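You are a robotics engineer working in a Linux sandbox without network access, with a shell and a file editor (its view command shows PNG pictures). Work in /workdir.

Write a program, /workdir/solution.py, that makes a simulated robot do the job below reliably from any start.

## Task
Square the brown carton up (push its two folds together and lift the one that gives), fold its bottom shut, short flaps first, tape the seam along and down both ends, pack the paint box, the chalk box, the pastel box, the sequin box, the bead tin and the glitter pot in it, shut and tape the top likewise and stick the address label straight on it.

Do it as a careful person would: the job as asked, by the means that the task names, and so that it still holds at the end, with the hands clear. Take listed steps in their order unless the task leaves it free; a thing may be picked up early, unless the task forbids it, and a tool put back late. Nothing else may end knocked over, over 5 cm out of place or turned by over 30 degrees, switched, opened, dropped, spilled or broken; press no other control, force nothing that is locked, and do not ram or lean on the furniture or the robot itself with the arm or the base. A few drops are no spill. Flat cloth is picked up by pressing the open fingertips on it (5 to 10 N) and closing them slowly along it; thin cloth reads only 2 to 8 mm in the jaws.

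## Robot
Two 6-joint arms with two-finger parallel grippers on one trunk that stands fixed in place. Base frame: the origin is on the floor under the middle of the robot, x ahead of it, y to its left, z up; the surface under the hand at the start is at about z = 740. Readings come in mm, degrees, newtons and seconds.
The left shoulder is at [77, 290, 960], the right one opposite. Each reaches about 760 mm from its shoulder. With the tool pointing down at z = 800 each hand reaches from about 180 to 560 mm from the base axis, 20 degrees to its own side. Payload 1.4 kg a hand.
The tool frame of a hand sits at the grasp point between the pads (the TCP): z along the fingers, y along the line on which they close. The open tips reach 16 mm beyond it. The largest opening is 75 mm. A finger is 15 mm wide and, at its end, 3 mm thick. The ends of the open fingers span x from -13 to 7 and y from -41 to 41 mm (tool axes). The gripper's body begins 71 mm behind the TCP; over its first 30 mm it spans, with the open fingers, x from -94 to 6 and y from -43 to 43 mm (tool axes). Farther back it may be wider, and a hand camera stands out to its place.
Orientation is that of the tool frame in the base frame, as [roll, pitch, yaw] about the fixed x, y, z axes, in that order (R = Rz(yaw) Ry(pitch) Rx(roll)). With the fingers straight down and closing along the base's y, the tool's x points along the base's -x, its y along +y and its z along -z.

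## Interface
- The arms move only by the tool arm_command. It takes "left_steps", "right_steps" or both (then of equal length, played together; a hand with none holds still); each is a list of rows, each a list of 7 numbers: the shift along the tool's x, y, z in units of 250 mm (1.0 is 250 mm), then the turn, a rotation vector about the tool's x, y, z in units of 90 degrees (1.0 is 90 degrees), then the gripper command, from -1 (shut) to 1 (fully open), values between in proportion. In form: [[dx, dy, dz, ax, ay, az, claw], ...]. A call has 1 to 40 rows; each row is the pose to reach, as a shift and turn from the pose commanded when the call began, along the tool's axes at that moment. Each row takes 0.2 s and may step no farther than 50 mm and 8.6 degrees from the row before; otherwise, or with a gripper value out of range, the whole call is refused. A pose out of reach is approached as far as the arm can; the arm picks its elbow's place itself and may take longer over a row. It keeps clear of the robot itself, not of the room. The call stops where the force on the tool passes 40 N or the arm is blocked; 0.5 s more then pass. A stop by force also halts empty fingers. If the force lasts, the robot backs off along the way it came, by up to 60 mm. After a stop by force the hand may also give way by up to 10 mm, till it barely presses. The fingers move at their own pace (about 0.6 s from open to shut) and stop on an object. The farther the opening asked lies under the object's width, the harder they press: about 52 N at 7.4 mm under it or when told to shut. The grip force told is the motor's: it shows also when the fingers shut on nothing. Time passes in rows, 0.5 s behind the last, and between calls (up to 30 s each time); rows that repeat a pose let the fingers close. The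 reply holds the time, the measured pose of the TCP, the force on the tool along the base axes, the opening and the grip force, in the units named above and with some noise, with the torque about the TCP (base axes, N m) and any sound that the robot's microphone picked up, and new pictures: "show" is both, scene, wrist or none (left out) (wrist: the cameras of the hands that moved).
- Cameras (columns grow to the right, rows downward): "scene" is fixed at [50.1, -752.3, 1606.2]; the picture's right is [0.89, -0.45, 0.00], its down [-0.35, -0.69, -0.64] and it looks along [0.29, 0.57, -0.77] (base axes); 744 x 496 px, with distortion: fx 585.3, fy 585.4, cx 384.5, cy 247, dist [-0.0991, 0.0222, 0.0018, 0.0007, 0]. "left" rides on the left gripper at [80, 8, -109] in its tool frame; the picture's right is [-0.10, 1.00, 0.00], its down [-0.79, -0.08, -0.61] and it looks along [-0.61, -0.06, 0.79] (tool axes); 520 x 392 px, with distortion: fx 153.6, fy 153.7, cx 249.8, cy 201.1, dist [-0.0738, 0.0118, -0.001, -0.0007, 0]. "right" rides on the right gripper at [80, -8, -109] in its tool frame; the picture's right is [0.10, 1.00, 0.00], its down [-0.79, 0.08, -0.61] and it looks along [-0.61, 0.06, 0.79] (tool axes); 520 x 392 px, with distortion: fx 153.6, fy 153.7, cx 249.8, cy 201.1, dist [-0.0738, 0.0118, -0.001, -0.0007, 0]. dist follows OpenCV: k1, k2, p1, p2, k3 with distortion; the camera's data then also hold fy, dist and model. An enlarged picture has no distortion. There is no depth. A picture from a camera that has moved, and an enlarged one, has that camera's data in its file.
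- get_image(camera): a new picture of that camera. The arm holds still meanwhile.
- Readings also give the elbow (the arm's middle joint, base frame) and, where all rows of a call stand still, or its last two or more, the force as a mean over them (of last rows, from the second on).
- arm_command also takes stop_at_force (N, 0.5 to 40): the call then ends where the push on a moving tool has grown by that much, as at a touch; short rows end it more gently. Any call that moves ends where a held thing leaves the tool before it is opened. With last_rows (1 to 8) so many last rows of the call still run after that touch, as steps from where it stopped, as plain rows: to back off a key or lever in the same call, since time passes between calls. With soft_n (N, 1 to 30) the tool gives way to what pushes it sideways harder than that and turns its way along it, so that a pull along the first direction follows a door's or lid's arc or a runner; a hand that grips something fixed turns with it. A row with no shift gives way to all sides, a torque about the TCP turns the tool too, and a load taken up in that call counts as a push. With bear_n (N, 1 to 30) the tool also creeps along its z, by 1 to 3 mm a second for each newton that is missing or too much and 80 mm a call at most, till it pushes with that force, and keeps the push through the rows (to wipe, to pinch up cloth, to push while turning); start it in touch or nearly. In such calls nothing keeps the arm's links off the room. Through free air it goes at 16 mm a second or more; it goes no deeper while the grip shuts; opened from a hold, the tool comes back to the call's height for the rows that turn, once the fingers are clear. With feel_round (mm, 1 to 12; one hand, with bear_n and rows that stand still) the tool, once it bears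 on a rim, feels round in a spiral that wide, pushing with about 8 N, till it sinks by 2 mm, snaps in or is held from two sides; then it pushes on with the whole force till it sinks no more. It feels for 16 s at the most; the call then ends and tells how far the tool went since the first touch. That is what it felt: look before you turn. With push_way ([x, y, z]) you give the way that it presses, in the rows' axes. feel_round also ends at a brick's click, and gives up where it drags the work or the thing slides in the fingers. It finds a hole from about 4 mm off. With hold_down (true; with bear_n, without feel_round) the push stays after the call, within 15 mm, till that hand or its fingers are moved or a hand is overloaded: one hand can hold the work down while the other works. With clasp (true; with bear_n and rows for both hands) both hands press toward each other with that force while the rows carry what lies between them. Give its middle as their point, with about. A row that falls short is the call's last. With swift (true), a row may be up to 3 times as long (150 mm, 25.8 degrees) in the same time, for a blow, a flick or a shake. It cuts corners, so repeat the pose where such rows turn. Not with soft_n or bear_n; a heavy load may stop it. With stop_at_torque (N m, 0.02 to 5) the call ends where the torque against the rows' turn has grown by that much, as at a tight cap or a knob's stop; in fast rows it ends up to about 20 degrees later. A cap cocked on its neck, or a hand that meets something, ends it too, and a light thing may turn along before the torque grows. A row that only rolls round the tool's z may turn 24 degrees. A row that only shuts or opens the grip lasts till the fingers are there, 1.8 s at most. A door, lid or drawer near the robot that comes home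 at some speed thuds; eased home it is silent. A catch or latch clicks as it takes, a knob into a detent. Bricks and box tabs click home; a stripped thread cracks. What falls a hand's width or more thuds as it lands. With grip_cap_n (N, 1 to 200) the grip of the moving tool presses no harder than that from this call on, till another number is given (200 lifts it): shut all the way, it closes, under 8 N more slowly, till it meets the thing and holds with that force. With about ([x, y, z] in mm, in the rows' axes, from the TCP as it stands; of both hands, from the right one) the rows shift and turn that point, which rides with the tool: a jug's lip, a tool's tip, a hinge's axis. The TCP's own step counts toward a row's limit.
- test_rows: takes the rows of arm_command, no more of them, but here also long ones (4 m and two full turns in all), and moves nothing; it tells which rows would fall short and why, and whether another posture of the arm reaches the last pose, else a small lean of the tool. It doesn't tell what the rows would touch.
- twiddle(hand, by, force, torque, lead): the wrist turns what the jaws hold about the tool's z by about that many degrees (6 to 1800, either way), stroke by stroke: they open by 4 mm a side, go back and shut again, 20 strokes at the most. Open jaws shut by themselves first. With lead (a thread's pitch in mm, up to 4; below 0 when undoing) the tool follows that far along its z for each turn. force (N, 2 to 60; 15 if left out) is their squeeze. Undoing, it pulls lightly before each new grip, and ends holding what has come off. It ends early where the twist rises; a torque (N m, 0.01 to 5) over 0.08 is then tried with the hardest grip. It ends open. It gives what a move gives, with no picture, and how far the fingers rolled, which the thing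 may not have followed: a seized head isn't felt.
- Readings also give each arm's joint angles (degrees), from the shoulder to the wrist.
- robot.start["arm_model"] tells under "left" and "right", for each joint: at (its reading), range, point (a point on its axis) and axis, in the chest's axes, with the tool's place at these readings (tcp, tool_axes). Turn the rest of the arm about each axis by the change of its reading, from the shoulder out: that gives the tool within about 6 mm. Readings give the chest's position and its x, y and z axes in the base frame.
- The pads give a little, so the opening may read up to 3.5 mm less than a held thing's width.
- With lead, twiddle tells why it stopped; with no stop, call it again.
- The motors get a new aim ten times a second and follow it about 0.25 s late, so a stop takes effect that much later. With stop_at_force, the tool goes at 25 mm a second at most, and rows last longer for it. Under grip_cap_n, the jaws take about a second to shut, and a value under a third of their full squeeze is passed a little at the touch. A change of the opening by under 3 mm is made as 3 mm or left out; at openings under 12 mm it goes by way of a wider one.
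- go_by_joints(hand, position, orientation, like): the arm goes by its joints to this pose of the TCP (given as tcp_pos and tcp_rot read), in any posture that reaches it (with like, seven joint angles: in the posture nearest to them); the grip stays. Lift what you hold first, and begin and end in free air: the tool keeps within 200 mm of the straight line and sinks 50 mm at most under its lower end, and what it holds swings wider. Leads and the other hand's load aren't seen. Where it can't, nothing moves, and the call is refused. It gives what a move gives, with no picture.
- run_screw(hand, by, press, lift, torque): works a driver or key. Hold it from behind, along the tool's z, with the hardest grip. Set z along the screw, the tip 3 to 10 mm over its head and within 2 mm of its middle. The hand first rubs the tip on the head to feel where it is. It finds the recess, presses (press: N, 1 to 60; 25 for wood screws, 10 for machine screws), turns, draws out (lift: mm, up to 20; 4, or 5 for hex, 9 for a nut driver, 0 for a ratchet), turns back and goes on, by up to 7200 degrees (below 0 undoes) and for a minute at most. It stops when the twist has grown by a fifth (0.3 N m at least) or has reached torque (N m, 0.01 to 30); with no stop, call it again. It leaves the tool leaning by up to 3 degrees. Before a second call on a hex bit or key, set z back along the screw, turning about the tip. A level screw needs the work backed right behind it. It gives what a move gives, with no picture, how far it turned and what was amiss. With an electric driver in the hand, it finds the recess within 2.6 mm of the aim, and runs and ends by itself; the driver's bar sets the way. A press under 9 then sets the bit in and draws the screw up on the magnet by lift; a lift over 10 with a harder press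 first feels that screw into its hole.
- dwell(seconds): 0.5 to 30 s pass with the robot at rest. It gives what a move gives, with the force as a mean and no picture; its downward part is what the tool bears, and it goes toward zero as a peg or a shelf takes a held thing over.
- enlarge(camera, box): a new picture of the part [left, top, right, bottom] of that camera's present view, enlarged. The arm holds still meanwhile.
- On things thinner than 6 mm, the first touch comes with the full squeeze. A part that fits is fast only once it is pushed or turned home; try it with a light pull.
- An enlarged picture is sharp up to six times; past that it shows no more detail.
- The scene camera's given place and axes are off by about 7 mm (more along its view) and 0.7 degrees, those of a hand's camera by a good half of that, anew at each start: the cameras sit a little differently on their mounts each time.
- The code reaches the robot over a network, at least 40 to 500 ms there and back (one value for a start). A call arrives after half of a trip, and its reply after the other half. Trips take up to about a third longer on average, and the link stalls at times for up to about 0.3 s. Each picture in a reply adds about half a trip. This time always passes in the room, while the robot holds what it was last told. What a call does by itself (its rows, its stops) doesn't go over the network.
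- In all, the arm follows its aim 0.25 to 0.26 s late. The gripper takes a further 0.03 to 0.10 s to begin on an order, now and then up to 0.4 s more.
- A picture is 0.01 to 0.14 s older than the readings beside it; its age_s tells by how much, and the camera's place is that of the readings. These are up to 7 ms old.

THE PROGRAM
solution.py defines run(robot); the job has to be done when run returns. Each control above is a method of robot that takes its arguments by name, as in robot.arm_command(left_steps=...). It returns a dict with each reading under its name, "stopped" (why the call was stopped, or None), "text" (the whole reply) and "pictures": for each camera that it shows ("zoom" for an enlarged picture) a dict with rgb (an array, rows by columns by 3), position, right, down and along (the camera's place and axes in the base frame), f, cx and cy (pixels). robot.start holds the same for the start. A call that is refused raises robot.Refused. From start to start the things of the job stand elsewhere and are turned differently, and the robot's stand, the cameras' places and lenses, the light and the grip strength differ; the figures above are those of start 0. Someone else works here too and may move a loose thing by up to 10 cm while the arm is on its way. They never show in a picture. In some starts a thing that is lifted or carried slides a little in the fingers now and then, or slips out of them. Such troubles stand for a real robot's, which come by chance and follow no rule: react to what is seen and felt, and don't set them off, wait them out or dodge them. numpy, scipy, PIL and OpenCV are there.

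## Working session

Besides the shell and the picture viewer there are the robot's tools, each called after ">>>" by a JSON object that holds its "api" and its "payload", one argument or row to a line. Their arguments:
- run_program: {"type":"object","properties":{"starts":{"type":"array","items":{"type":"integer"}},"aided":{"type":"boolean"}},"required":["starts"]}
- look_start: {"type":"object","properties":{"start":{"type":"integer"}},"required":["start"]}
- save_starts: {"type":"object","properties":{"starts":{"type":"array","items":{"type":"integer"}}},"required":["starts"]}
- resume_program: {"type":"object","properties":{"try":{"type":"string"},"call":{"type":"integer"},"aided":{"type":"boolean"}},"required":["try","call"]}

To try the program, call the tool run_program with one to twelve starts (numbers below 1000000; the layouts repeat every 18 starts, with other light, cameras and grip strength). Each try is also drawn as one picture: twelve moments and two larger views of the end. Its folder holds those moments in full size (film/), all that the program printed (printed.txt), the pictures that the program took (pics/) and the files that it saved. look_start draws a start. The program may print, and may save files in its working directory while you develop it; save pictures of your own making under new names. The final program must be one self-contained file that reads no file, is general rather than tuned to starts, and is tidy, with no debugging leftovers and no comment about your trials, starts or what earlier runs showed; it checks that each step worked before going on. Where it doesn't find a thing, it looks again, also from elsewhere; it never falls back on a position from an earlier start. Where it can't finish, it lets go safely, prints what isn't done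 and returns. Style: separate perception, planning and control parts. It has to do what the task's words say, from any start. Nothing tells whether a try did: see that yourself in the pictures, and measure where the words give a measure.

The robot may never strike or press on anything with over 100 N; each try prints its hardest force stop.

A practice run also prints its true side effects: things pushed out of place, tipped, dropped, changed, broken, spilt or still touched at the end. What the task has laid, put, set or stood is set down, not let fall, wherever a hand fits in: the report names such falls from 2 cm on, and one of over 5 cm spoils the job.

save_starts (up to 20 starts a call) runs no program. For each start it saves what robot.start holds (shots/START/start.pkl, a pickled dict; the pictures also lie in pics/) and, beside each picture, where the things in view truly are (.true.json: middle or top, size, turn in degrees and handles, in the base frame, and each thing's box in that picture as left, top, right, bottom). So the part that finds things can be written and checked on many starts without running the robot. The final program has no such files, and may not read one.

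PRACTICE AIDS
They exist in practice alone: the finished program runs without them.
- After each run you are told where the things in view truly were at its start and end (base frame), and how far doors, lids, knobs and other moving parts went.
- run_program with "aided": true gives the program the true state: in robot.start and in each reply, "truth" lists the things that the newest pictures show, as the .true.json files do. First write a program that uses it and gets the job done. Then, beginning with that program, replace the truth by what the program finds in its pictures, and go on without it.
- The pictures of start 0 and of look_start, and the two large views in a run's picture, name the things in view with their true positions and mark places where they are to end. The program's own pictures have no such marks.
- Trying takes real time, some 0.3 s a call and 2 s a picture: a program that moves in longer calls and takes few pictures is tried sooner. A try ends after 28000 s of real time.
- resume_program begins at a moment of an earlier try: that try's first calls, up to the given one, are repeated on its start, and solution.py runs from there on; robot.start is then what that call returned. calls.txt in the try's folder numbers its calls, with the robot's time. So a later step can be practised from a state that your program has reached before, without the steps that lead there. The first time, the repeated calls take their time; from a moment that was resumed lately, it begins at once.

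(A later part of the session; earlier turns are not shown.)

```bash
cd /workdir && cat m/e_plan.py m/f_control.py
```

```text
# ====================================================================================================== planning
class Path(namedtuple('Path', 'poses wrenches')):
    """Tool poses, each with the force and torque (N m, about the TCP) that the tool is to exert there."""

    @classmethod
    def through(cls, poses, force=(0, 0, 0), at=FINGERTIP):
        poses = np.reshape(poses, (-1, 4, 4))
        force = np.broadcast_to(np.asarray(force, float), (len(poses), 3))
        return cls(poses, np.hstack([force, np.cross(rotate(poses, at), force) / 1000]))

    def then(self, other):
        return Path(np.concatenate([self.poses, other.poses]), np.concatenate([self.wrenches, other.wrenches]))

    def part(self, first, last=None):
        return Path(self.poses[first:last], self.wrenches[first:last])

    def divided(self, counts):
        """The path after its first pose, each leg cut into so many steps."""
        legs = [(k, np.arange(1, n + 1) / n) for k, n in enumerate(counts)]
        return Path(np.concatenate([between(*self.poses[k:k + 2], s) for k, s in legs]),
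                    np.concatenate([self.wrenches[k] + np.outer(s, self.wrenches[k + 1] - self.wrenches[k]) for k, s in legs]))


Load = namedtuple('Load', 'balls centre weight')  # what a hand holds, in its tool frame
NO_LOAD = Load(np.zeros((0, 4)), np.zeros(3), 0.0)


class Gauge:
    """Measures how far an arm stays from the things, from the robot and from the other arm, less an allowance."""

    def __init__(self, hand, carried, boxes, other, touching):
        self.hand, self.carried, self.boxes, self.other = hand, carried, boxes, other
        self.first = TIP_BALLS if touching else 0

    def __call__(self, q):
        centres, radii = arm_balls(self.hand, q, self.carried)
        near = centres[..., self.first:, :]
        padded = radii[self.first:] + np.minimum(0.04 * norm(near - centres[..., :1, :]), 12)
        low, high = near.reshape(-1, 3).min(0), near.reshape(-1, 3).max(0)
        free = near[..., 2] - TABLE
        for box in self.boxes:
            corners = box.corners().reshape(-1, 3)
            if np.all(corners.min(0) < high + 80) and np.all(corners.max(0) > low - 80):
                free = np.minimum(free, box.distance(near))
        for box in TRUNK_BOXES:
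            free[..., :-UPPER_ARM_BALLS] = np.minimum(free[..., :-UPPER_ARM_BALLS], box.distance(near[..., :-UPPER_ARM_BALLS, :]) - 12)
        free = (free - padded).min(-1)
        n = len(self.carried)
        own = self.apart((centres[..., :n, :], radii[:n]), (centres[..., n + 2:, :], radii[n + 2:]))
        free = np.minimum(free, own - 8)
        return free if self.other is None else np.minimum(free, self.apart((centres, radii), self.other) - 20)

    @staticmethod
    def apart(some, others):
        (a, ra), (b, rb) = some, others
        squares = (a * a).sum(-1)[..., :, None] + (b * b).sum(-1)[..., None, :] - 2 * a @ np.swapaxes(b, -1, -2)
        return (np.sqrt(np.maximum(squares, 0)) - ra[:, None] - rb).min((-1, -2))


class Planner:
    """Finds tool poses, and ways between them, that the arms reach without touching anything."""
    ROOM = 4.0  # degrees to be left to the joints' ends

    def __init__(self, arms):
        self.arms, self.obstacles = arms, {}

    def gauge(self, hand, opening=None, touching=False, without=(), boxes=(), other=True):
        """`other`: the other arm as it stands (True), not at all (None), or at given tool poses."""
        arm, second = self.arms[hand], self.arms[OTHER[hand]]
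        if other is not None:
            other = arm_balls(second.hand, inverse(second.hand, second.goal if other is True else other)[0], second.balls())
        boxes = list(boxes) + [box for name, some in self.obstacles.items() if name not in without for box in some]
        return Gauge(hand, arm.balls(opening, loaded=not touching), boxes, other, touching)

    def choose(self, gauge, build, centre, spread, cost=None, rounds=5):
        """The parameters near `centre` whose poses, build(parameters)[:, waypoint], are easiest; and the margin left."""
        centre, spread = np.asarray(centre, float), np.asarray(spread, float)

        def margins(tried):
            poses = build(tried)
            q, room = inverse(gauge.hand, poses)
            return room.min(-1) - self.ROOM, gauge(q).min(-1), poses

        def merit(tried):
            room, free, poses = margins(tried)
            ease = sum(4 * np.minimum(m, 0) + 6 * np.tanh(np.maximum(m, 0) / 8) for m in (room, free))
            return ease - (((tried - centre) / spread) ** 2).sum(-1) - (cost(poses) if cost else 0)

        best, _ = search(merit, centre, spread, rounds)
        return best, min(float(m[0]) for m in margins(best[None])[:2])

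    def solve(self, gauge, build, centre, spread, what, cost=None, least=-3.0):
        """The easiest parameters and their poses; raises Trouble if even they leave too little room."""
        for widen in (1, 2):
            best, margin = self.choose(gauge, build, centre, widen * np.asarray(spread, float), cost, 3 + widen * len(centre) // 2)
            if margin >= least:
                return best, build(best[None])[0]
        raise Trouble(f'the {gauge.hand} arm has no room to {what}')

    def viewpoint(self, hand, points, sight, spread=(20, 10, 40, 50), gauge=None):
        """A tool pose from which the camera sees these points; `sight` is heading, downward pitch, distance and roll."""
        gauge = gauge or self.gauge(hand)
        middle = (points.min(0) + points.max(0)) / 2

        def build(p):
            axes = tool_axes(p[:, [0, 1, 3]])
            return pose(middle - p[:, 2:3] * axes[..., 2], axes @ rot(EY, p[:, 4]))[:, None] @ pose(-eye_of(hand))

        def hidden(poses):
            T = poses[:, 0]
            rays = apply_each(inv(T), points) - eye_of(hand)
            outside = (np.abs(heading(rays[..., [2, 0]]) + 38) > 49) | (np.abs(heading(rays[..., [2, 1]])) > 50)
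            blocked = covered(rays, gauge.carried[:-CAMERA_BALLS, :3] - eye_of(hand), gauge.carried[:-CAMERA_BALLS, 3])
            if gauge.other is not None:
                blocked |= covered(rays, apply_each(inv(T), gauge.other[0]) - eye_of(hand), gauge.other[1])
            return 30 * (outside | blocked).mean(-1)

        best, margin = self.choose(gauge, build, (*sight, 8), (*spread, 10), hidden)
        if margin < -2:
            raise Trouble('no place to look from')
        return build(best[None])[0, 0]

    def route(self, hand, goal, gauge=None):
        """Tool poses that lead from where the hand is to `goal`, straight in the joints or by way of two postures; or None."""
        gauge = gauge or self.gauge(hand)
        ends = np.stack([self.arms[hand].goal, goal])
        q_ends, rooms = inverse(hand, ends)
        free_ends, random = gauge(q_ends), np.random.default_rng(1)
        share = np.linspace(0, 1, 11)[1:, None]
        for attempt in range(10):
            if attempt == 0:
                vias = between_postures(q_ends, vec(1, 2)[None] / 3)
            else:
                back = ends @ pose(-EZ * random.uniform(0, 30 * attempt, (50, 2, 1)))
                moved = shifted(back, random.normal(0, 12 * attempt, (50, 2, 3)) + EZ * random.uniform(0, 60 + 30 * attempt, (50, 2, 1)))
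                vias = inverse(hand, moved)[0]
                vias += (vias[:, ::-1] - vias) * random.uniform(0, 0.6, (50, 2, 6)) * (random.random((50, 2, 1)) < 0.5)
                vias = np.clip(vias, JOINT_RANGE[:, 0] + 8, JOINT_RANGE[:, 1] - 8)
            stops = np.concatenate([np.broadcast_to(q_ends[0], vias[:, :1].shape), vias, np.broadcast_to(q_ends[1], vias[:, :1].shape)], 1)
            q = (stops[:, :-1, None] + share * np.diff(stops, axis=1)[:, :, None]).reshape(len(stops), -1, 6)
            distances, angles = gap(forward(hand, q)[..., None, :, :], ends)
            needed = np.minimum(14, (free_ends - 1.5 + 0.12 * (distances + angles)).min(-1))
            good = np.all((gauge(q) >= needed) & (joint_room(q) >= min(self.ROOM, *rooms) - 1), -1)
            if good.any():
                lengths = np.abs(np.diff(stops, axis=1) * (2, 2, 2, 1, 1, 0.5)).max(-1).sum(-1)
                return forward(hand, paced(hand, stops[np.argmin(np.where(good, lengths, np.inf))]))
        return None


def covered(rays, centres, radii):
    """Which of the rays from the origin meet a ball before their end."""
    along = unit(rays) @ np.swapaxes(centres, -1, -2)
    inside = (centres * centres).sum(-1)[..., None, :] - along ** 2 < radii ** 2
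    return np.any(inside & (along > 0) & (along < norm(rays)[..., None]), -1)


def between_postures(q, share):
    return q[0] + share[..., None] * (q[1] - q[0])


def paced(hand, stops, step=32.0, turn=6.5):
    """Postures along the straight lines between these, a row apart."""
    q = np.concatenate([between_postures(stops[k:k + 2], np.linspace(0, 1, 30)) for k in range(len(stops) - 1)])
    poses = forward(hand, q)
    distances, angles = gap(poses[:-1], poses[1:])
    rows = np.r_[0, np.cumsum(np.maximum(distances / step, angles / turn) + 1e-6)]
    marks = np.linspace(0, rows[-1], int(rows[-1]) + 2)[1:]
    return np.stack([np.interp(marks, rows, joint) for joint in q.T], -1)


# ======================================================================================================= control
class Arm:
    """What is known of one arm. `tool` and `goal` are true poses; `read` and `sent` are in the motors' terms."""

    def __init__(self, hand):
        self.hand, self.load, self.wrench, self.adrift = hand, NO_LOAD, np.zeros(6), True
        self.q = self.read = self.tool = self.goal = self.sent = self.opening = self.asked_opening = self.force = None

    def balls(self, opening=None, loaded=True):
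        own = hand_balls(self.opening if opening is None else opening)
        return np.vstack([own[:-CAMERA_BALLS], self.load.balls[:None if loaded else 0], own[-CAMERA_BALLS:]])

    @property
    def tip(self):
        return apply(self.tool, FINGERTIP)

    @property
    def idle(self):
        return self.load.weight == 0 and not self.wrench.any()


class Rig:
    """Moves the arms along paths of true poses and forces, and takes pictures with their cameras."""
    MOST_ROWS = 40

    def __init__(self, robot):
        self.robot, self.calibration, self.heard = robot, Calibration(), ''
        self.arms = {hand: Arm(hand) for hand in HANDS}
        self.take_in(robot.start)
        self.lenses = {hand: Lens(robot.start['pictures'][hand], self.arms[hand].read) for hand in HANDS}
        for arm in self.arms.values():
            arm.goal, arm.sent, arm.asked_opening = arm.tool, arm.read, arm.opening

    def take_in(self, reply):
        for hand, arm in self.arms.items():
            if f'{hand}_tcp_pos' in reply:
                arm.read = pose(reply[f'{hand}_tcp_pos'], Rotation.from_euler('xyz', reply[f'{hand}_tcp_rot'], degrees=True).as_matrix())
                arm.q = inverse(hand, arm.read)[0]
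                arm.tool = self.calibration.tool(hand, arm.q)
                arm.opening = float(reply[f'{hand}_opening'])
                arm.force = np.array(reply.get(f'{hand}_mean force', reply[f'{hand}_wrist_force']), float)
        self.heard += ''.join(line for line in reply.get('text', '').splitlines() if line.startswith('heard'))
        return reply.get('stopped')

    def recalibrate(self, calibration):
        self.calibration = calibration
        for hand, arm in self.arms.items():
            arm.tool = arm.goal = calibration.tool(hand, arm.q)

    def commands(self, hand, path):
        """The poses to ask for: beyond the path by as much as the soft joints give under its forces and the load."""
        load = self.arms[hand].load
        wrenches = path.wrenches + Path.through(path.poses, EZ * load.weight, load.centre).wrenches
        q, _ = self.calibration.readings(hand, path.poses)
        q = q + np.degrees(np.einsum('kij,kj->ki', jacobian(hand, q), wrenches) / STIFFNESS)
        return forward(hand, np.clip(q, JOINT_RANGE[:, 0] + (1, 1, 18, 1, 2, 1), JOINT_RANGE[:, 1] - (1, 1, 1, 1, 2, 1)))

    def move(self, paths, step=33.0, turn=6.8, hold=0, opening=None, **options):
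        """Plays paths of equal length, one a hand, and tells why that was stopped, or None."""
        rows, needs = {}, []
        for hand, path in paths.items():
            arm = self.arms[hand]
            rows[hand] = Path(arm.goal[None], arm.wrench[None]).then(path if isinstance(path, Path) else Path.through(path))
            for poses in (rows[hand].poses, np.concatenate([arm.sent[None], self.commands(hand, rows[hand].part(1))])):
                distances, angles = gap(poses[:-1], poses[1:])
                needs += [distances / step, angles / turn]
            if opening is not None:
                arm.asked_opening = opening
        counts = np.maximum(np.ceil(np.max(needs, 0) - 0.15), 1).astype(int)
        rows = {hand: path.divided(counts) for hand, path in rows.items()}
        for _ in range(hold):
            rows = {hand: path.then(path.part(-1)) for hand, path in rows.items()}
        for first in range(0, counts.sum() + hold, self.MOST_ROWS):
            stopped = self.send({hand: path.part(first, first + self.MOST_ROWS) for hand, path in rows.items()}, options)
            if stopped:
                return stopped
        return None

    def send(self, rows, options):
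        commands = {hand: self.commands(hand, path) for hand, path in rows.items()}
        steps = {}
        for hand, poses in commands.items():
            local = inv(self.arms[hand].sent) @ poses
            claw = np.full(len(poses), np.clip(2 * self.arms[hand].asked_opening / FULL_OPENING - 1, -1, 1))
            steps[f'{hand}_steps'] = np.column_stack([place_of(local) / 250, rotvec(local[:, :3, :3]) / 90, claw]).tolist()
        reply = self.robot.arm_command(**steps, **options)
        stopped = self.take_in(reply)
        for hand, path in rows.items():
            arm = self.arms[hand]
            if stopped:
                arm.goal, arm.sent, arm.wrench, arm.adrift = arm.tool, arm.read, np.zeros(6), True
            else:
                arm.goal, arm.sent, arm.wrench = path.poses[-1], commands[hand][-1], path.wrenches[-1]
        return stopped

    def anchor(self, hand):
        """In free air: makes the robot's commanded pose the one that is meant, where a stop may have parted them."""
        arm = self.arms[hand]
        distance, angle = gap(arm.read, arm.sent)
        if arm.adrift or distance > 9 or angle > 3.5:
            sent = self.commands(hand, Path.through(arm.goal))[0]
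            angles = Rotation.from_matrix(sent[:3, :3]).as_euler('xyz', degrees=True)
            try:
                arm.adrift = bool(self.take_in(self.robot.go_by_joints(hand=hand, position=place_of(sent).tolist(), orientation=angles.tolist())))
            except self.robot.Refused:
                return
            arm.sent = arm.read if arm.adrift else sent
            self.take_in(self.robot.dwell(seconds=0.6))

    def grip(self, hand, opening, **options):
        """Sets the fingers and tells the opening that they come to."""
        arm = self.arms[hand]
        self.move({hand: Path(arm.goal[None], arm.wrench[None])}, hold=3, opening=opening, **options)
        return arm.opening

    def look(self, hand, points):
        """A picture from the hand's camera, enlarged to these points."""
        lens, arm = self.lenses[hand], self.arms[hand]
        box = lens.box_around(apply_each(inv(arm.tool), points))
        picture = self.robot.enlarge(camera=hand, box=box)['pictures']['zoom']
        second = self.arms[OTHER[hand]]
        own = arm.balls(loaded=False)[:-CAMERA_BALLS]
        screens = [(apply_each(arm.tool, own[:, :3]), own[:, 3]),
                   arm_balls(second.hand, inverse(second.hand, second.tool)[0], second.balls(loaded=False))]
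        return View(picture, hand, lens, self.calibration, screens)


class Tracker:
    """Keeps a point of a tool on its way against unknown forces, with a force that it sums up from the point's errors."""

    def __init__(self, arm, point=FINGERTIP, gain=0.5, limit=7.0):
        self.arm, self.point, self.gain, self.limit = arm, point, gain, limit
        self.trim, self.pressing = np.zeros(3), np.zeros(3)

    def path(self, poses, force=(0, 0, 0), pressing=False):
        """With `pressing`, the force is what counts along its own direction, and not the place."""
        self.pressing = unit(force) * pressing
        self.trim = self.across(self.trim)
        return Path.through(poses, force + self.trim, self.point)

    def across(self, v):
        return v - self.pressing * (self.pressing @ v)

    def error(self):
        return apply(self.arm.goal, self.point) - apply(self.arm.tool, self.point)

    def learn(self):
        """Takes the present error into account and tells how large it is."""
        error = self.across(self.error())
        self.trim = self.across(self.trim + self.gain * point_stiffness(self.arm.hand, self.arm.q, self.point) @ error)
        self.trim *= min(1.0, self.limit / max(norm(self.trim), 1e-9))
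        return norm(error)
```

```bash
cd /workdir && cat m/e_plan2.py m/g_job.py
```

```text
def blend(knots, marks, places):
    """Knots (stack, knot, value), given at `marks`, interpolated at `places`."""
    return np.einsum('kw,nkc->nwc', [np.interp(places, marks, one) for one in np.eye(len(marks))], knots)


def clearance(points, boxes):
    """The least distance from the points of each shape in a stack to any of the boxes."""
    return np.min([box.distance(points).min(-1) for box in boxes], 0)


# ------------------------------------------------------------------------------------------- squaring the carton up
FOLD_LIFT, STOP_UNTIL = 95.0, 104.0  # how high the right fold is lifted; up to which shear the left fold is held


def plan_stop(planner, tube, lean):
    """The left tips over, and on, the table next to the left fold."""
    points = vec(0, LENGTH / 2 + 4, 0) + vec(0, (25, 0), (70, 0))
    gauge = planner.gauge('left', 0, touching=True, other=None)
    return planner.solve(gauge, lambda p: tube.frame @ tip_at(points, leaning(p[:, None])), (12, -lean, 0), (14, 6, 14), 'hold the left fold')[1]


def plan_lift(planner, tube):
    """The right tips over the table, on it, at the right fold, and then lifting it about the left one."""
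    span = LENGTH + WIDTH
    heights = vec(60, 0, 0, *np.linspace(0, FOLD_LIFT, 5)[1:])
    reach = np.r_[span + 30, span + 14, np.sqrt(span ** 2 - heights[2:] ** 2) + 1]
    points = vec(0, LENGTH / 2 - reach, heights)

    def build(p):
        return tube.frame @ tip_at(points, leaning(blend(p.reshape(-1, 2, 3), (2, 6), range(7))))

    gauge = planner.gauge('right', 0, touching=True, other=None)
    return planner.solve(gauge, build, (5, 33, 0, 8, 60, 0), (14, 7, 14, 10, 6, 14), 'lift the right fold')[1]


def plan_shear(planner, tube, shears):
    """The right tips coming up to the right wall, then pushing it through these angles."""
    shears = np.r_[shears[0], shears[0], shears]
    points = apply(Tube(tube.frame, shears).short_wall(-1), (0, 18 - WIDTH, -4))
    points[:2] += rotate(tube.frame, ((0, -60, 50), (0, -35, 0)))
    nominal = vec(8, np.interp(shears, (50, 90, 130, 170), (65, 55, 35, 10)), 0)

    def build(p):
        return tip_at(points, tube.frame[:3, :3] @ leaning(nominal + blend(p.reshape(-1, 2, 3), (40, 140), shears)))

    gauge = planner.gauge('right', 0, touching=True, without=['carton'], other=None)
    return planner.solve(gauge, build, np.zeros(6), (14, 6, 14, 14, 6, 14), 'push the right wall')[1]


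# ------------------------------------------------------------------------------------- carrying between both hands
def plan_clasp(planner, hand, frames, rolls, half, spin, carton_at):
    """One hand's poses for carrying the carton between the fingertips, with a way in before and a way out behind.

    `frames` are level, midway between the tips and with y through them; the tips turn about that line by `rolls`.
    They keep their grip only while the fingers are nearly level.
    """
    s, ends = SIDE[hand], np.r_[0, 0, np.arange(len(frames)), -1, -1]
    frames, rolls = frames[ends], np.asarray(rolls, float)[ends]
    away = np.zeros((len(ends), 3))
    away[[0, 1, -2, -1]] = ((0, 50 * s, 60), (0, 25 * s, 0), (0, 25 * s, 0), (0, 50 * s, 60))
    places = np.clip(np.arange(len(ends)) - 2, 0, len(ends) - 5) / (len(ends) - 5)

    def build(p):
        ahead = sin(blend(p[:, 1:, None], np.linspace(0, 1, 4), places)[..., 0])
        fingers = unit(vec(ahead, -s * np.sqrt(1 - ahead ** 2), -0.235))
        swing = np.cross(-s * EY, fingers)
        swing = from_rotvec((unit(swing) * np.degrees(np.arcsin(norm(swing)))[..., None]).reshape(-1, 3)).reshape(*ahead.shape, 3, 3)
        return frames @ tip_at(s * half * EY + away, swing @ aim(-s * EY, rotate(rot(EY, p[:, :1] + rolls), -EX)))

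    gauge = planner.gauge(hand, 0, touching=True, without=['carton'], boxes=carton_at(frames, rolls), other=None)
    return planner.solve(gauge, build, (spin, 12, 12, 12, 12), (25, 13, 13, 13, 13), 'clasp the carton')[1]


# --------------------------------------------------------------------------------------------------- the flaps
def crease_torque(angles):
    """N mm that it takes to fold a flap on."""
    return np.interp(angles, (0, 15, 90, 150), (0, 240, 360, 370))


def plan_fold(planner, hand, carton, k, angles):
    """A hand coming up to flap k and folding it through these angles, and the forces for that."""
    angles = np.r_[angles[0], angles[0], angles]
    radii, side = np.interp(angles, (0, 90, 140), (68, 61, 58)), carton.side(k)
    flaps = carton.flap(k, angles)
    points = apply(flaps, vec(0, 4, radii))
    points[:2] += rotate(side, ((0, 35, 60), (0, 16, 4)))
    inward = heading(-side[:3, 1])
    nominal = vec(0.5 * inward - 35 * SIDE[hand], np.interp(angles, (0, 90, 150), (22, 48, 72)), 0)
    others = [carton.flap_box(j) for j in range(4) if j % 2 != k % 2]

    def build(p):
        return tip_at(points, tool_axes(nominal + blend(p.reshape(-1, 3, 3), (0, 75, 150), angles)))

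    gauge = planner.gauge(hand, 0, touching=True, without=['carton'], boxes=carton.wall_boxes() + others + [carton.flap_box(k, angles)], other=None)
    poses = planner.solve(gauge, build, np.zeros(9), (16, 9, 25) * 3, 'fold a flap')[1]
    return poses, -flaps[:, :3, 1] * (crease_torque(angles) / radii)[:, None]


def plan_turn(planner, carton, goal):
    """A hand that takes the carton by an upright long flap, and its poses: above, on the flap, along the way, above."""
    frames = between(carton.frame, goal, np.r_[0, np.linspace(0, 1, 7), 1])
    above, options = vec(60, *np.zeros(7), 60), []
    for hand, k, way in itertools.product(HANDS, (1, 3), (0, 180)):
        flap = frames @ inv(carton.frame) @ carton.flap(k)

        def build(p, flap=flap, way=way):
            return raised(flap @ pose(vec(p[:, :1], 0, FLAP - 10), leaning(vec(p[:, 1:], 0, way))), above)

        best, margin = planner.choose(planner.gauge(hand, 40, without=['carton'], other=None), build, (0, 0), (40, 20))
        options.append((min(margin, 12) - 0.05 * norm(best), hand, build(best[None])[0]))
    merit, hand, poses = max(options, key=lambda option: option[0])
    if merit < -5:
        raise Trouble('neither arm has room to turn the carton')
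    return hand, poses


def plan_seam_hold(planner, carton, first):
    """The left hand's open fingers over both long flaps, then pressing them from the angle `first` to flat; with openings and forces."""
    angles = np.r_[first, np.linspace(first, 90, 6)]
    radius = max(70.0, (WIDTH / 2 + 3 - FULL_OPENING / 2) / sin(first))
    radii = np.interp(angles, (first, 90), (radius, 70))
    points = apply(inv(carton.frame) @ carton.flap(3, angles), vec(0, 4, radii))
    openings = np.minimum(2 * points[:, 0], FULL_OPENING)
    points = vec(0, 10, points[:, 2] + 45 * (np.arange(7) == 0))

    def build(p):
        return carton.frame @ tip_at(points, tool_axes(vec(p[:, :1], blend(p[:, 1:, None], (45, 90), angles)[..., 0], 0)))

    gauge = planner.gauge('left', FULL_OPENING, touching=True, without=['carton'], boxes=carton.wall_boxes(), other=None)
    poses = planner.solve(gauge, build, (-88, 50, 60), (3, 6, 6), 'hold the seam')[1]
    return poses, openings, 2 * crease_torque(angles) * 1.1 / radii * sin(angles)


def plan_press(planner, hand, frame, points, angles, other=None):
    """Closed fingertips that reach these points of a frame, and the places above them, in one posture near `angles`."""
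    points = np.asarray(points, float)
    places = np.concatenate([points + 35 * EZ, points])
    gauge = planner.gauge(hand, 0, touching=True, other=other)
    poses = planner.solve(gauge, lambda p: frame @ tip_at(places, tool_axes(p[:, None])), angles, (20, 8, 30), 'press on the carton')[1]
    return poses[len(points):]


# ------------------------------------------------------------------------------------------------------ the tape gun
TAPING_GRIP, TURNING_GRIP = vec(-195, -2, 20, 180), vec(-190, -2, 10, 0)
UPRIGHT, LEANING = 88.0, 47.0  # the handle's slope at the near and at the far end of the seam
DOWN_THE_ENDS = 55.0


def gun_load(grip):
    local = inv(gun_grip(grip))
    return Load(np.column_stack([apply_each(local, GUN_BALLS[:, :3]), GUN_BALLS[:, 3]]), apply(local, GUN_CENTRE), GUN_WEIGHT)


def taping_pose(carton, y, z, slope):
    """The gun's frame with its roller across the seam at y, z from the middle of the carton's top."""
    x = -vec(0, cos(slope), sin(slope))
    return carton.frame @ pose(vec(0, y, carton.top + np.asarray(z, float)), aim(np.broadcast_to(-EX, x.shape), x))


def plan_gun_grasp(planner, gun, grip):
    """The easiest grip near this one for the lying gun, and the margin that it leaves."""
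    def build(p):
        return raised(gun @ gun_grip(grip + p * (0, 0, 1, 0))[:, None], vec(70, 0))

    best, margin = planner.choose(planner.gauge('right', 50, touching=True, without=['gun'], other=None), build, (0,), (5,), rounds=2)
    return grip + best * vec(0, 0, 1, 0), margin


def plan_gun_place(planner, gun, keep_clear):
    """A place near this one where the lying gun can be taken with either grip."""
    gauge = planner.gauge('right', 50, touching=True, without=['gun', 'carton'], other=None)
    boxes = keep_clear + [box for name, some in planner.obstacles.items() if name not in ('gun', 'carton') for box in some]
    handle, balls = pose((TAPING_GRIP[0], 32.5, 0)), GUN_BALLS[:, :3]
    rightmost = apply_each(gun, balls)[:, 1].min()

    def frames(p):
        return lying(p, GUN_LYING) @ inv(handle)

    def build(p):
        return raised(frames(p)[:, None] @ gun_grip([TAPING_GRIP, TURNING_GRIP] * 2), vec(0, 0, 70, 70))

    def cost(poses):
        points = apply_each(poses[:, 0] @ inv(gun_grip(TAPING_GRIP)), balls)
        free = np.min([(box.distance(points) - GUN_BALLS[:, 3]).min(-1) for box in boxes], 0)
        return np.maximum(25 - free, 0) + 0.5 * np.maximum(rightmost - 70 - points[..., 1].min(-1), 0)

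    here = flat_place(gun @ handle)
    return frames(planner.solve(gauge, build, here + (0, 0, 25), (40, 40, 30), 'turn the tape gun', cost, 0)[0])


# ---------------------------------------------------------------------------------------------------- the goods
ROW = 32.0  # the goods are piled in two stacks, this far to either side of the seam, clear of the short flaps' swing
STACKS = {'paint box': (1, None), 'chalk box': (-1, None), 'pastel box': (-1, 'chalk box'), 'sequin box': (1, 'paint box'),
          'bead tin': (1, 'sequin box'), 'glitter pot': (-1, 'pastel box')}


def packed_pose(carton, good):
    (row, below), height = STACKS[good.name], 2 * CARD
    while below:
        height += next(other.size[2] for other in GOODS if other.name == below)
        below = STACKS[below][1]
    return carton.frame @ level_pose(row * ROW, 0, height, 90)


def good_load(good, grip):
    length, width, height = good.size
    centres = vec(np.linspace(-1, 1, 3) * (length - width + 20) / 2, 0, height / 2)
    return Load(np.column_stack([apply_each(inv(grip), centres), np.full(3, width / 2 + 2)]), np.zeros(3), 0.6)


def plan_pick(planner, good, frame, destination, lean=6.0):
    """The left tool's poses at the good and at its destination, the grip in the good's frame, and the margin left.

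    A box may be taken either way round and a round good from any side; the fingers lean only along the faces that they hold.
    """
    gauge = planner.gauge('left', good.size[1] + 10, touching=True, without=[good.name], other=None)

    def grips(p):
        return pose(vec(0 if good.round else np.clip(p[..., 0], -20, 20), 0, FINGERTIP[2] + 7), leaning(vec(p[..., 1], 0, 0)))

    options = []
    for here, there in itertools.product((0, 90, 180, 270) if good.round else (0, 180), (0, 180)):
        def build(p, here=here, there=there):
            at = [turned(frame, EZ, here + good.round * p[:, 2]), turned(destination, EZ, there + p[:, 3])]
            return raised((np.stack(at, 1) @ grips(p)[:, None])[:, [0, 0, 1, 1, 1]], vec(0, 70, 0, 60, 120))

        best, margin = planner.choose(gauge, build, np.zeros(4), (8, lean, 30, lean / 2), rounds=4)
        options.append((min(margin, 8) - 0.1 * abs(best[1]), *build(best[None])[0, [0, 2]], grips(best), margin))
    return max(options, key=lambda option: option[0])[1:]


# ---------------------------------------------------------------------------------------------------- the label
LABEL_FROM_SEAM = 41.0


def label_tool(label, x, z, pitch):
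    """The right tool lying on its side, in line with the label."""
    return label @ pose(vec(x, 0, z), tool_axes(vec(0, pitch, 90)))


def plan_station(planner, sheet):
    """Where the carton is to stand while it is worked on."""
    places = vec(min(sheet[0, 3] - 168, 400), np.arange(-120, 1, 10), TABLE + 10)
    goods = [box for good in GOODS for box in planner.obstacles[good.name]]
    free = np.minimum(clearance(places[:, None], goods), 185) + 0.5 * np.minimum(clearance(places[:, None], planner.obstacles['gun']), 300)
    return places[np.argmax(free - 0.1 * np.abs(places[:, 1] + 50)), :2]


def plan_staging(planner, good):
    """A free place near the left arm for a good that lies too far away to be taken upright."""
    places = np.array([(x, y, TABLE + 10) for x in range(330, 520, 20) for y in range(130, 400, 20)], float)
    free = clearance(places[:, None], [box for name, some in planner.obstacles.items() if name != good.name for box in some])
    place = places[np.argmax(np.minimum(free, 110) - 0.1 * norm(places[:, :2] - (430, 270)))]
    return level_pose(*place[:2], TABLE, 0)


# ======================================================================================================= the job
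def block(low, high):
    return Box.spanning(pose(), low, high)


def grid(xs, ys, zs):
    return np.array(list(itertools.product(xs, ys, zs)), float)


def spread_out(points, factor):
    return points.mean(0) + (points - points.mean(0)) * factor


def outline(boxes):
    return np.concatenate(corners_of(boxes))


class Hands:
    """Free-air moves and looks: planning and control put together."""

    def __init__(self, robot):
        self.rig = Rig(robot)
        self.arms = self.rig.arms
        self.planner = Planner(self.arms)
        self.obstacles = self.planner.obstacles

    def move(self, paths, **options):
        stopped = self.rig.move(paths, **options)
        if stopped:
            raise Trouble(f'a move was stopped: {stopped}')

    def go(self, hand, goal, opening=None, **gauge_options):
        """Takes the hand to a pose through free air; an idle arm that is in the way is parked."""
        arm, second = self.arms[hand], self.arms[OTHER[hand]]
        if arm.adrift:
            self.rig.anchor(hand)
        widest = max(arm.opening, opening or 0)
        alone, beside = (self.planner.gauge(hand, widest, **gauge_options, other=other) for other in (None, True))
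        q = inverse(hand, goal)[0]
        way = None if beside(q) < min(alone(q), 0) and second.idle else self.planner.route(hand, goal, beside)
        if way is None and second.idle:
            self.park(second.hand)
            way = self.planner.route(hand, goal, self.planner.gauge(hand, widest, **gauge_options))
        if way is None:
            raise Trouble(f'no free way for the {hand} arm')
        self.move({hand: way}, hold=1, opening=opening)
        self.rig.anchor(hand)

    def park(self, hand):
        way = self.planner.route(hand, tip_at(vec(290, 390 * SIDE[hand], 1060), tool_axes((15 * SIDE[hand], 70, 0))))
        if way is not None:
            self.move({hand: way})

    def view(self, hand, points, sight, **search_options):
        self.go(hand, self.planner.viewpoint(hand, points, sight, **search_options))
        return self.rig.look(hand, points)

    def view_from_above(self, hand, points, distance, attempt=0):
        """Each further attempt looks from another side."""
        facing = heading(points.mean(0) - vec(100, 330 * SIDE[hand], 0))
        turn, pitch, farther = ((0, 58, 1), (-30, 72, 1.15), (30, 48, 1.15), (0, 82, 1.3))[attempt % 4]
        return self.view(hand, points, (facing + turn * SIDE[hand], pitch, distance * farther, 0))

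    def follow(self, trackers, targets, **options):
        """Moves the tracked hands through their targets, (pose, force) each, one after the other."""
        for row in zip(*targets):
            self.move({t.arm.hand: t.path(*target) for t, target in zip(trackers, row)}, **options)
            for tracker in trackers:
                tracker.learn()


class Bench(Hands):
    """Keeps track of where the things are. Each see_ method looks, again and from elsewhere if need be."""
    ATTEMPTS = 4

    def __init__(self, robot):
        super().__init__(robot)
        self.sheet = self.tube = self.carton = self.gun = self.label = None
        self.goods = {}

    def look_for_sheet(self, hand, guess):
        """A view of the whole sheet from this hand, and the sheet's frame in it. `guess` is a frame, or None."""
        region = np.vstack([grid((520, 700), (-420, -100, 300), (TABLE,)), grid((660, 840), (-420, -100, 300), (1000,))])
        for pitch in (30, 36, 24, 45, 30):
            points = region if guess is None else spread_out(sheet_corners(guess), 1.3)
            sight = (0.6 * heading(points.mean(0) - shoulder(hand)), pitch, 560 if guess is None else 480, 0)
            view = self.view(hand, points, sight, spread=(12, 6, 40, 15))
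            plane, share = find_sheet(view)
            if share > 0.88 and guess is not None:
                return view, plane
            guess = plane if share > 0.65 else None
        raise Trouble('the instruction sheet was not found')

    def calibrate(self):
        """Measures the arms' errors by looking at the instruction sheet from many postures."""
        self.obstacles['unknown'] = [block((140, -900, TABLE), (1200, 900, 850))]
        self.obstacles['sheet'] = [block((490, -900, TABLE), (1200, 900, 1030))]
        sightings, target, plane = [], None, None
        for hand in ('right', 'left'):
            self.park(OTHER[hand])
            self.rig.grip(hand, 0)
            view, plane = self.look_for_sheet(hand, plane)
            self.obstacles['sheet'] = sheet_boxes(shifted(plane, -50 * EX))
            target = target or SheetPrint(view, plane)
            facing, own = heading(place_of(plane) - shoulder(hand)), [target.sighting(view, plane)]
            for turn, pitch, distance, roll in ((-25, 25, 330, 75), (20, 55, 330, 80), (0, 60, 300, 0), (-20, 55, 330, -80),
                                                (25, 20, 330, -70), (0, 12, 330, 20)):
                view = self.view(hand, sheet_corners(plane), (facing + turn, pitch, distance, roll), spread=(12, 8, 40, 20))
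                own.append(target.sighting(view, plane))
            own = [sighting for sighting in own if sighting]
            if len(own) < 4:
                raise Trouble(f'the {hand} camera saw too little of the instruction sheet')
            self.rig.lenses[hand].white = paper_white(own)
            sightings += own
        calibration, self.sheet, error = calibrate(sightings, plane)
        if error > 1.0:
            raise Trouble('the pictures of the instruction sheet do not agree')
        self.rig.recalibrate(calibration)
        self.obstacles['sheet'] = sheet_boxes(self.sheet)

    def hiders(self, *names):
        return corners_of([box for name in names for box in self.obstacles.get(name, [])])

    def see(self, what, hands, points, distance, find, least=0.55):
        """`find` gets views of these points; gives what it finds once the pictures agree with that."""
        for attempt in range(self.ATTEMPTS):
            area = spread_out(points, 1 + 0.4 * attempt)
            found = find([self.view_from_above(hand, area, distance, attempt) for hand in hands])
            if found.agreement >= least and found.shown >= 0.6:
                return found.value
        raise Trouble(f'{what} was not found')

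    def see_tube(self):
        points = grid((150, 600), (-400, 260), (TABLE,)) if self.tube is None else spread_out(outline(self.tube.boxes()), 1.25)
        self.set_tube(self.see('the carton', HANDS, points, 430, lambda views: find_tube(views, self.tube, self.hiders('gun'))))

    def set_tube(self, tube):
        self.tube, self.obstacles['carton'] = tube, tube.boxes()

    def see_carton(self, hands=HANDS):
        points = spread_out(outline(self.carton.boxes()), 1.3)
        self.set_carton(self.see('the carton', hands, points, 420, lambda views: find_carton(views, self.carton, self.hiders('gun'))))

    def set_carton(self, carton):
        self.carton, self.obstacles['carton'] = carton, carton.boxes()

    def see_gun(self):
        if self.gun is None:
            self.set_gun(self.see('the tape gun', ['right'], grid((200, 650), (-600, -230), (TABLE,)), 430, find_gun, 0.3))
        points = spread_out(outline(gun_boxes(self.gun)), 1.3)
        self.set_gun(self.see('the tape gun', ['right'], points, 320, lambda views: find_gun(views, self.gun, self.hiders('carton'))))

    def set_gun(self, gun):
        self.gun, self.obstacles['gun'] = gun, gun_boxes(gun)

    def see_label(self):
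        hiders = [sheet_corners(self.sheet)]
        if self.label is None:
            points = grid((530, 820), (-600, -220), (TABLE + 40,))
            self.label = self.see('the label', ['right'], points, 400, lambda views: find_label(views, None, hiders))
        points = spread_out(feeder_box(self.label).corners(), 1.8)
        self.label = self.see('the label', ['right'], points, 270, lambda views: find_label(views, self.label, hiders))
        self.obstacles['feeder'] = [feeder_box(self.label)]

    def search_goods(self, goods):
        """Finds these goods roughly, anywhere on the table's left."""
        views, area = [], grid((190, 470, 750), (80, 300, 540), (TABLE,))
        for attempt in range(self.ATTEMPTS):
            views.append(self.view_from_above('left', area, 440, attempt))
            found = {good: find_good(views, good, hiders=self.hiders('carton') + [sheet_corners(self.sheet)]) for good in goods if attempt}
            for good in [good for good in found if found[good].agreement >= 0.25]:
                self.set_good(good, found[good].value)
                goods = [other for other in goods if other != good]
            if not goods:
                return
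        raise Trouble(f'the {goods[0].name} was not found')

    def see_good(self, good):
        for attempt in range(self.ATTEMPTS):
            guess = self.goods[good]
            view = self.view_from_above('left', drum(guess, 110, 0, 30), 260, attempt)
            found = find_good([view], good, guess, 110, self.hiders('carton'))
            if found.agreement >= 0.33 and found.shown > 0.85:
                return self.set_good(good, found.value)
            self.search_goods([good])
        raise Trouble(f'the {good.name} was not seen well')

    def set_good(self, good, frame):
        self.goods[good], self.obstacles[good.name] = frame, [good.box(frame)]

    def survey(self):
        self.see_tube()
        self.see_gun()
        self.see_label()
        self.search_goods(GOODS)
        self.obstacles['unknown'] = [block((0, 560, TABLE), (1200, 1200, 800)), block((0, -1200, TABLE), (1200, -640, 800))]
```

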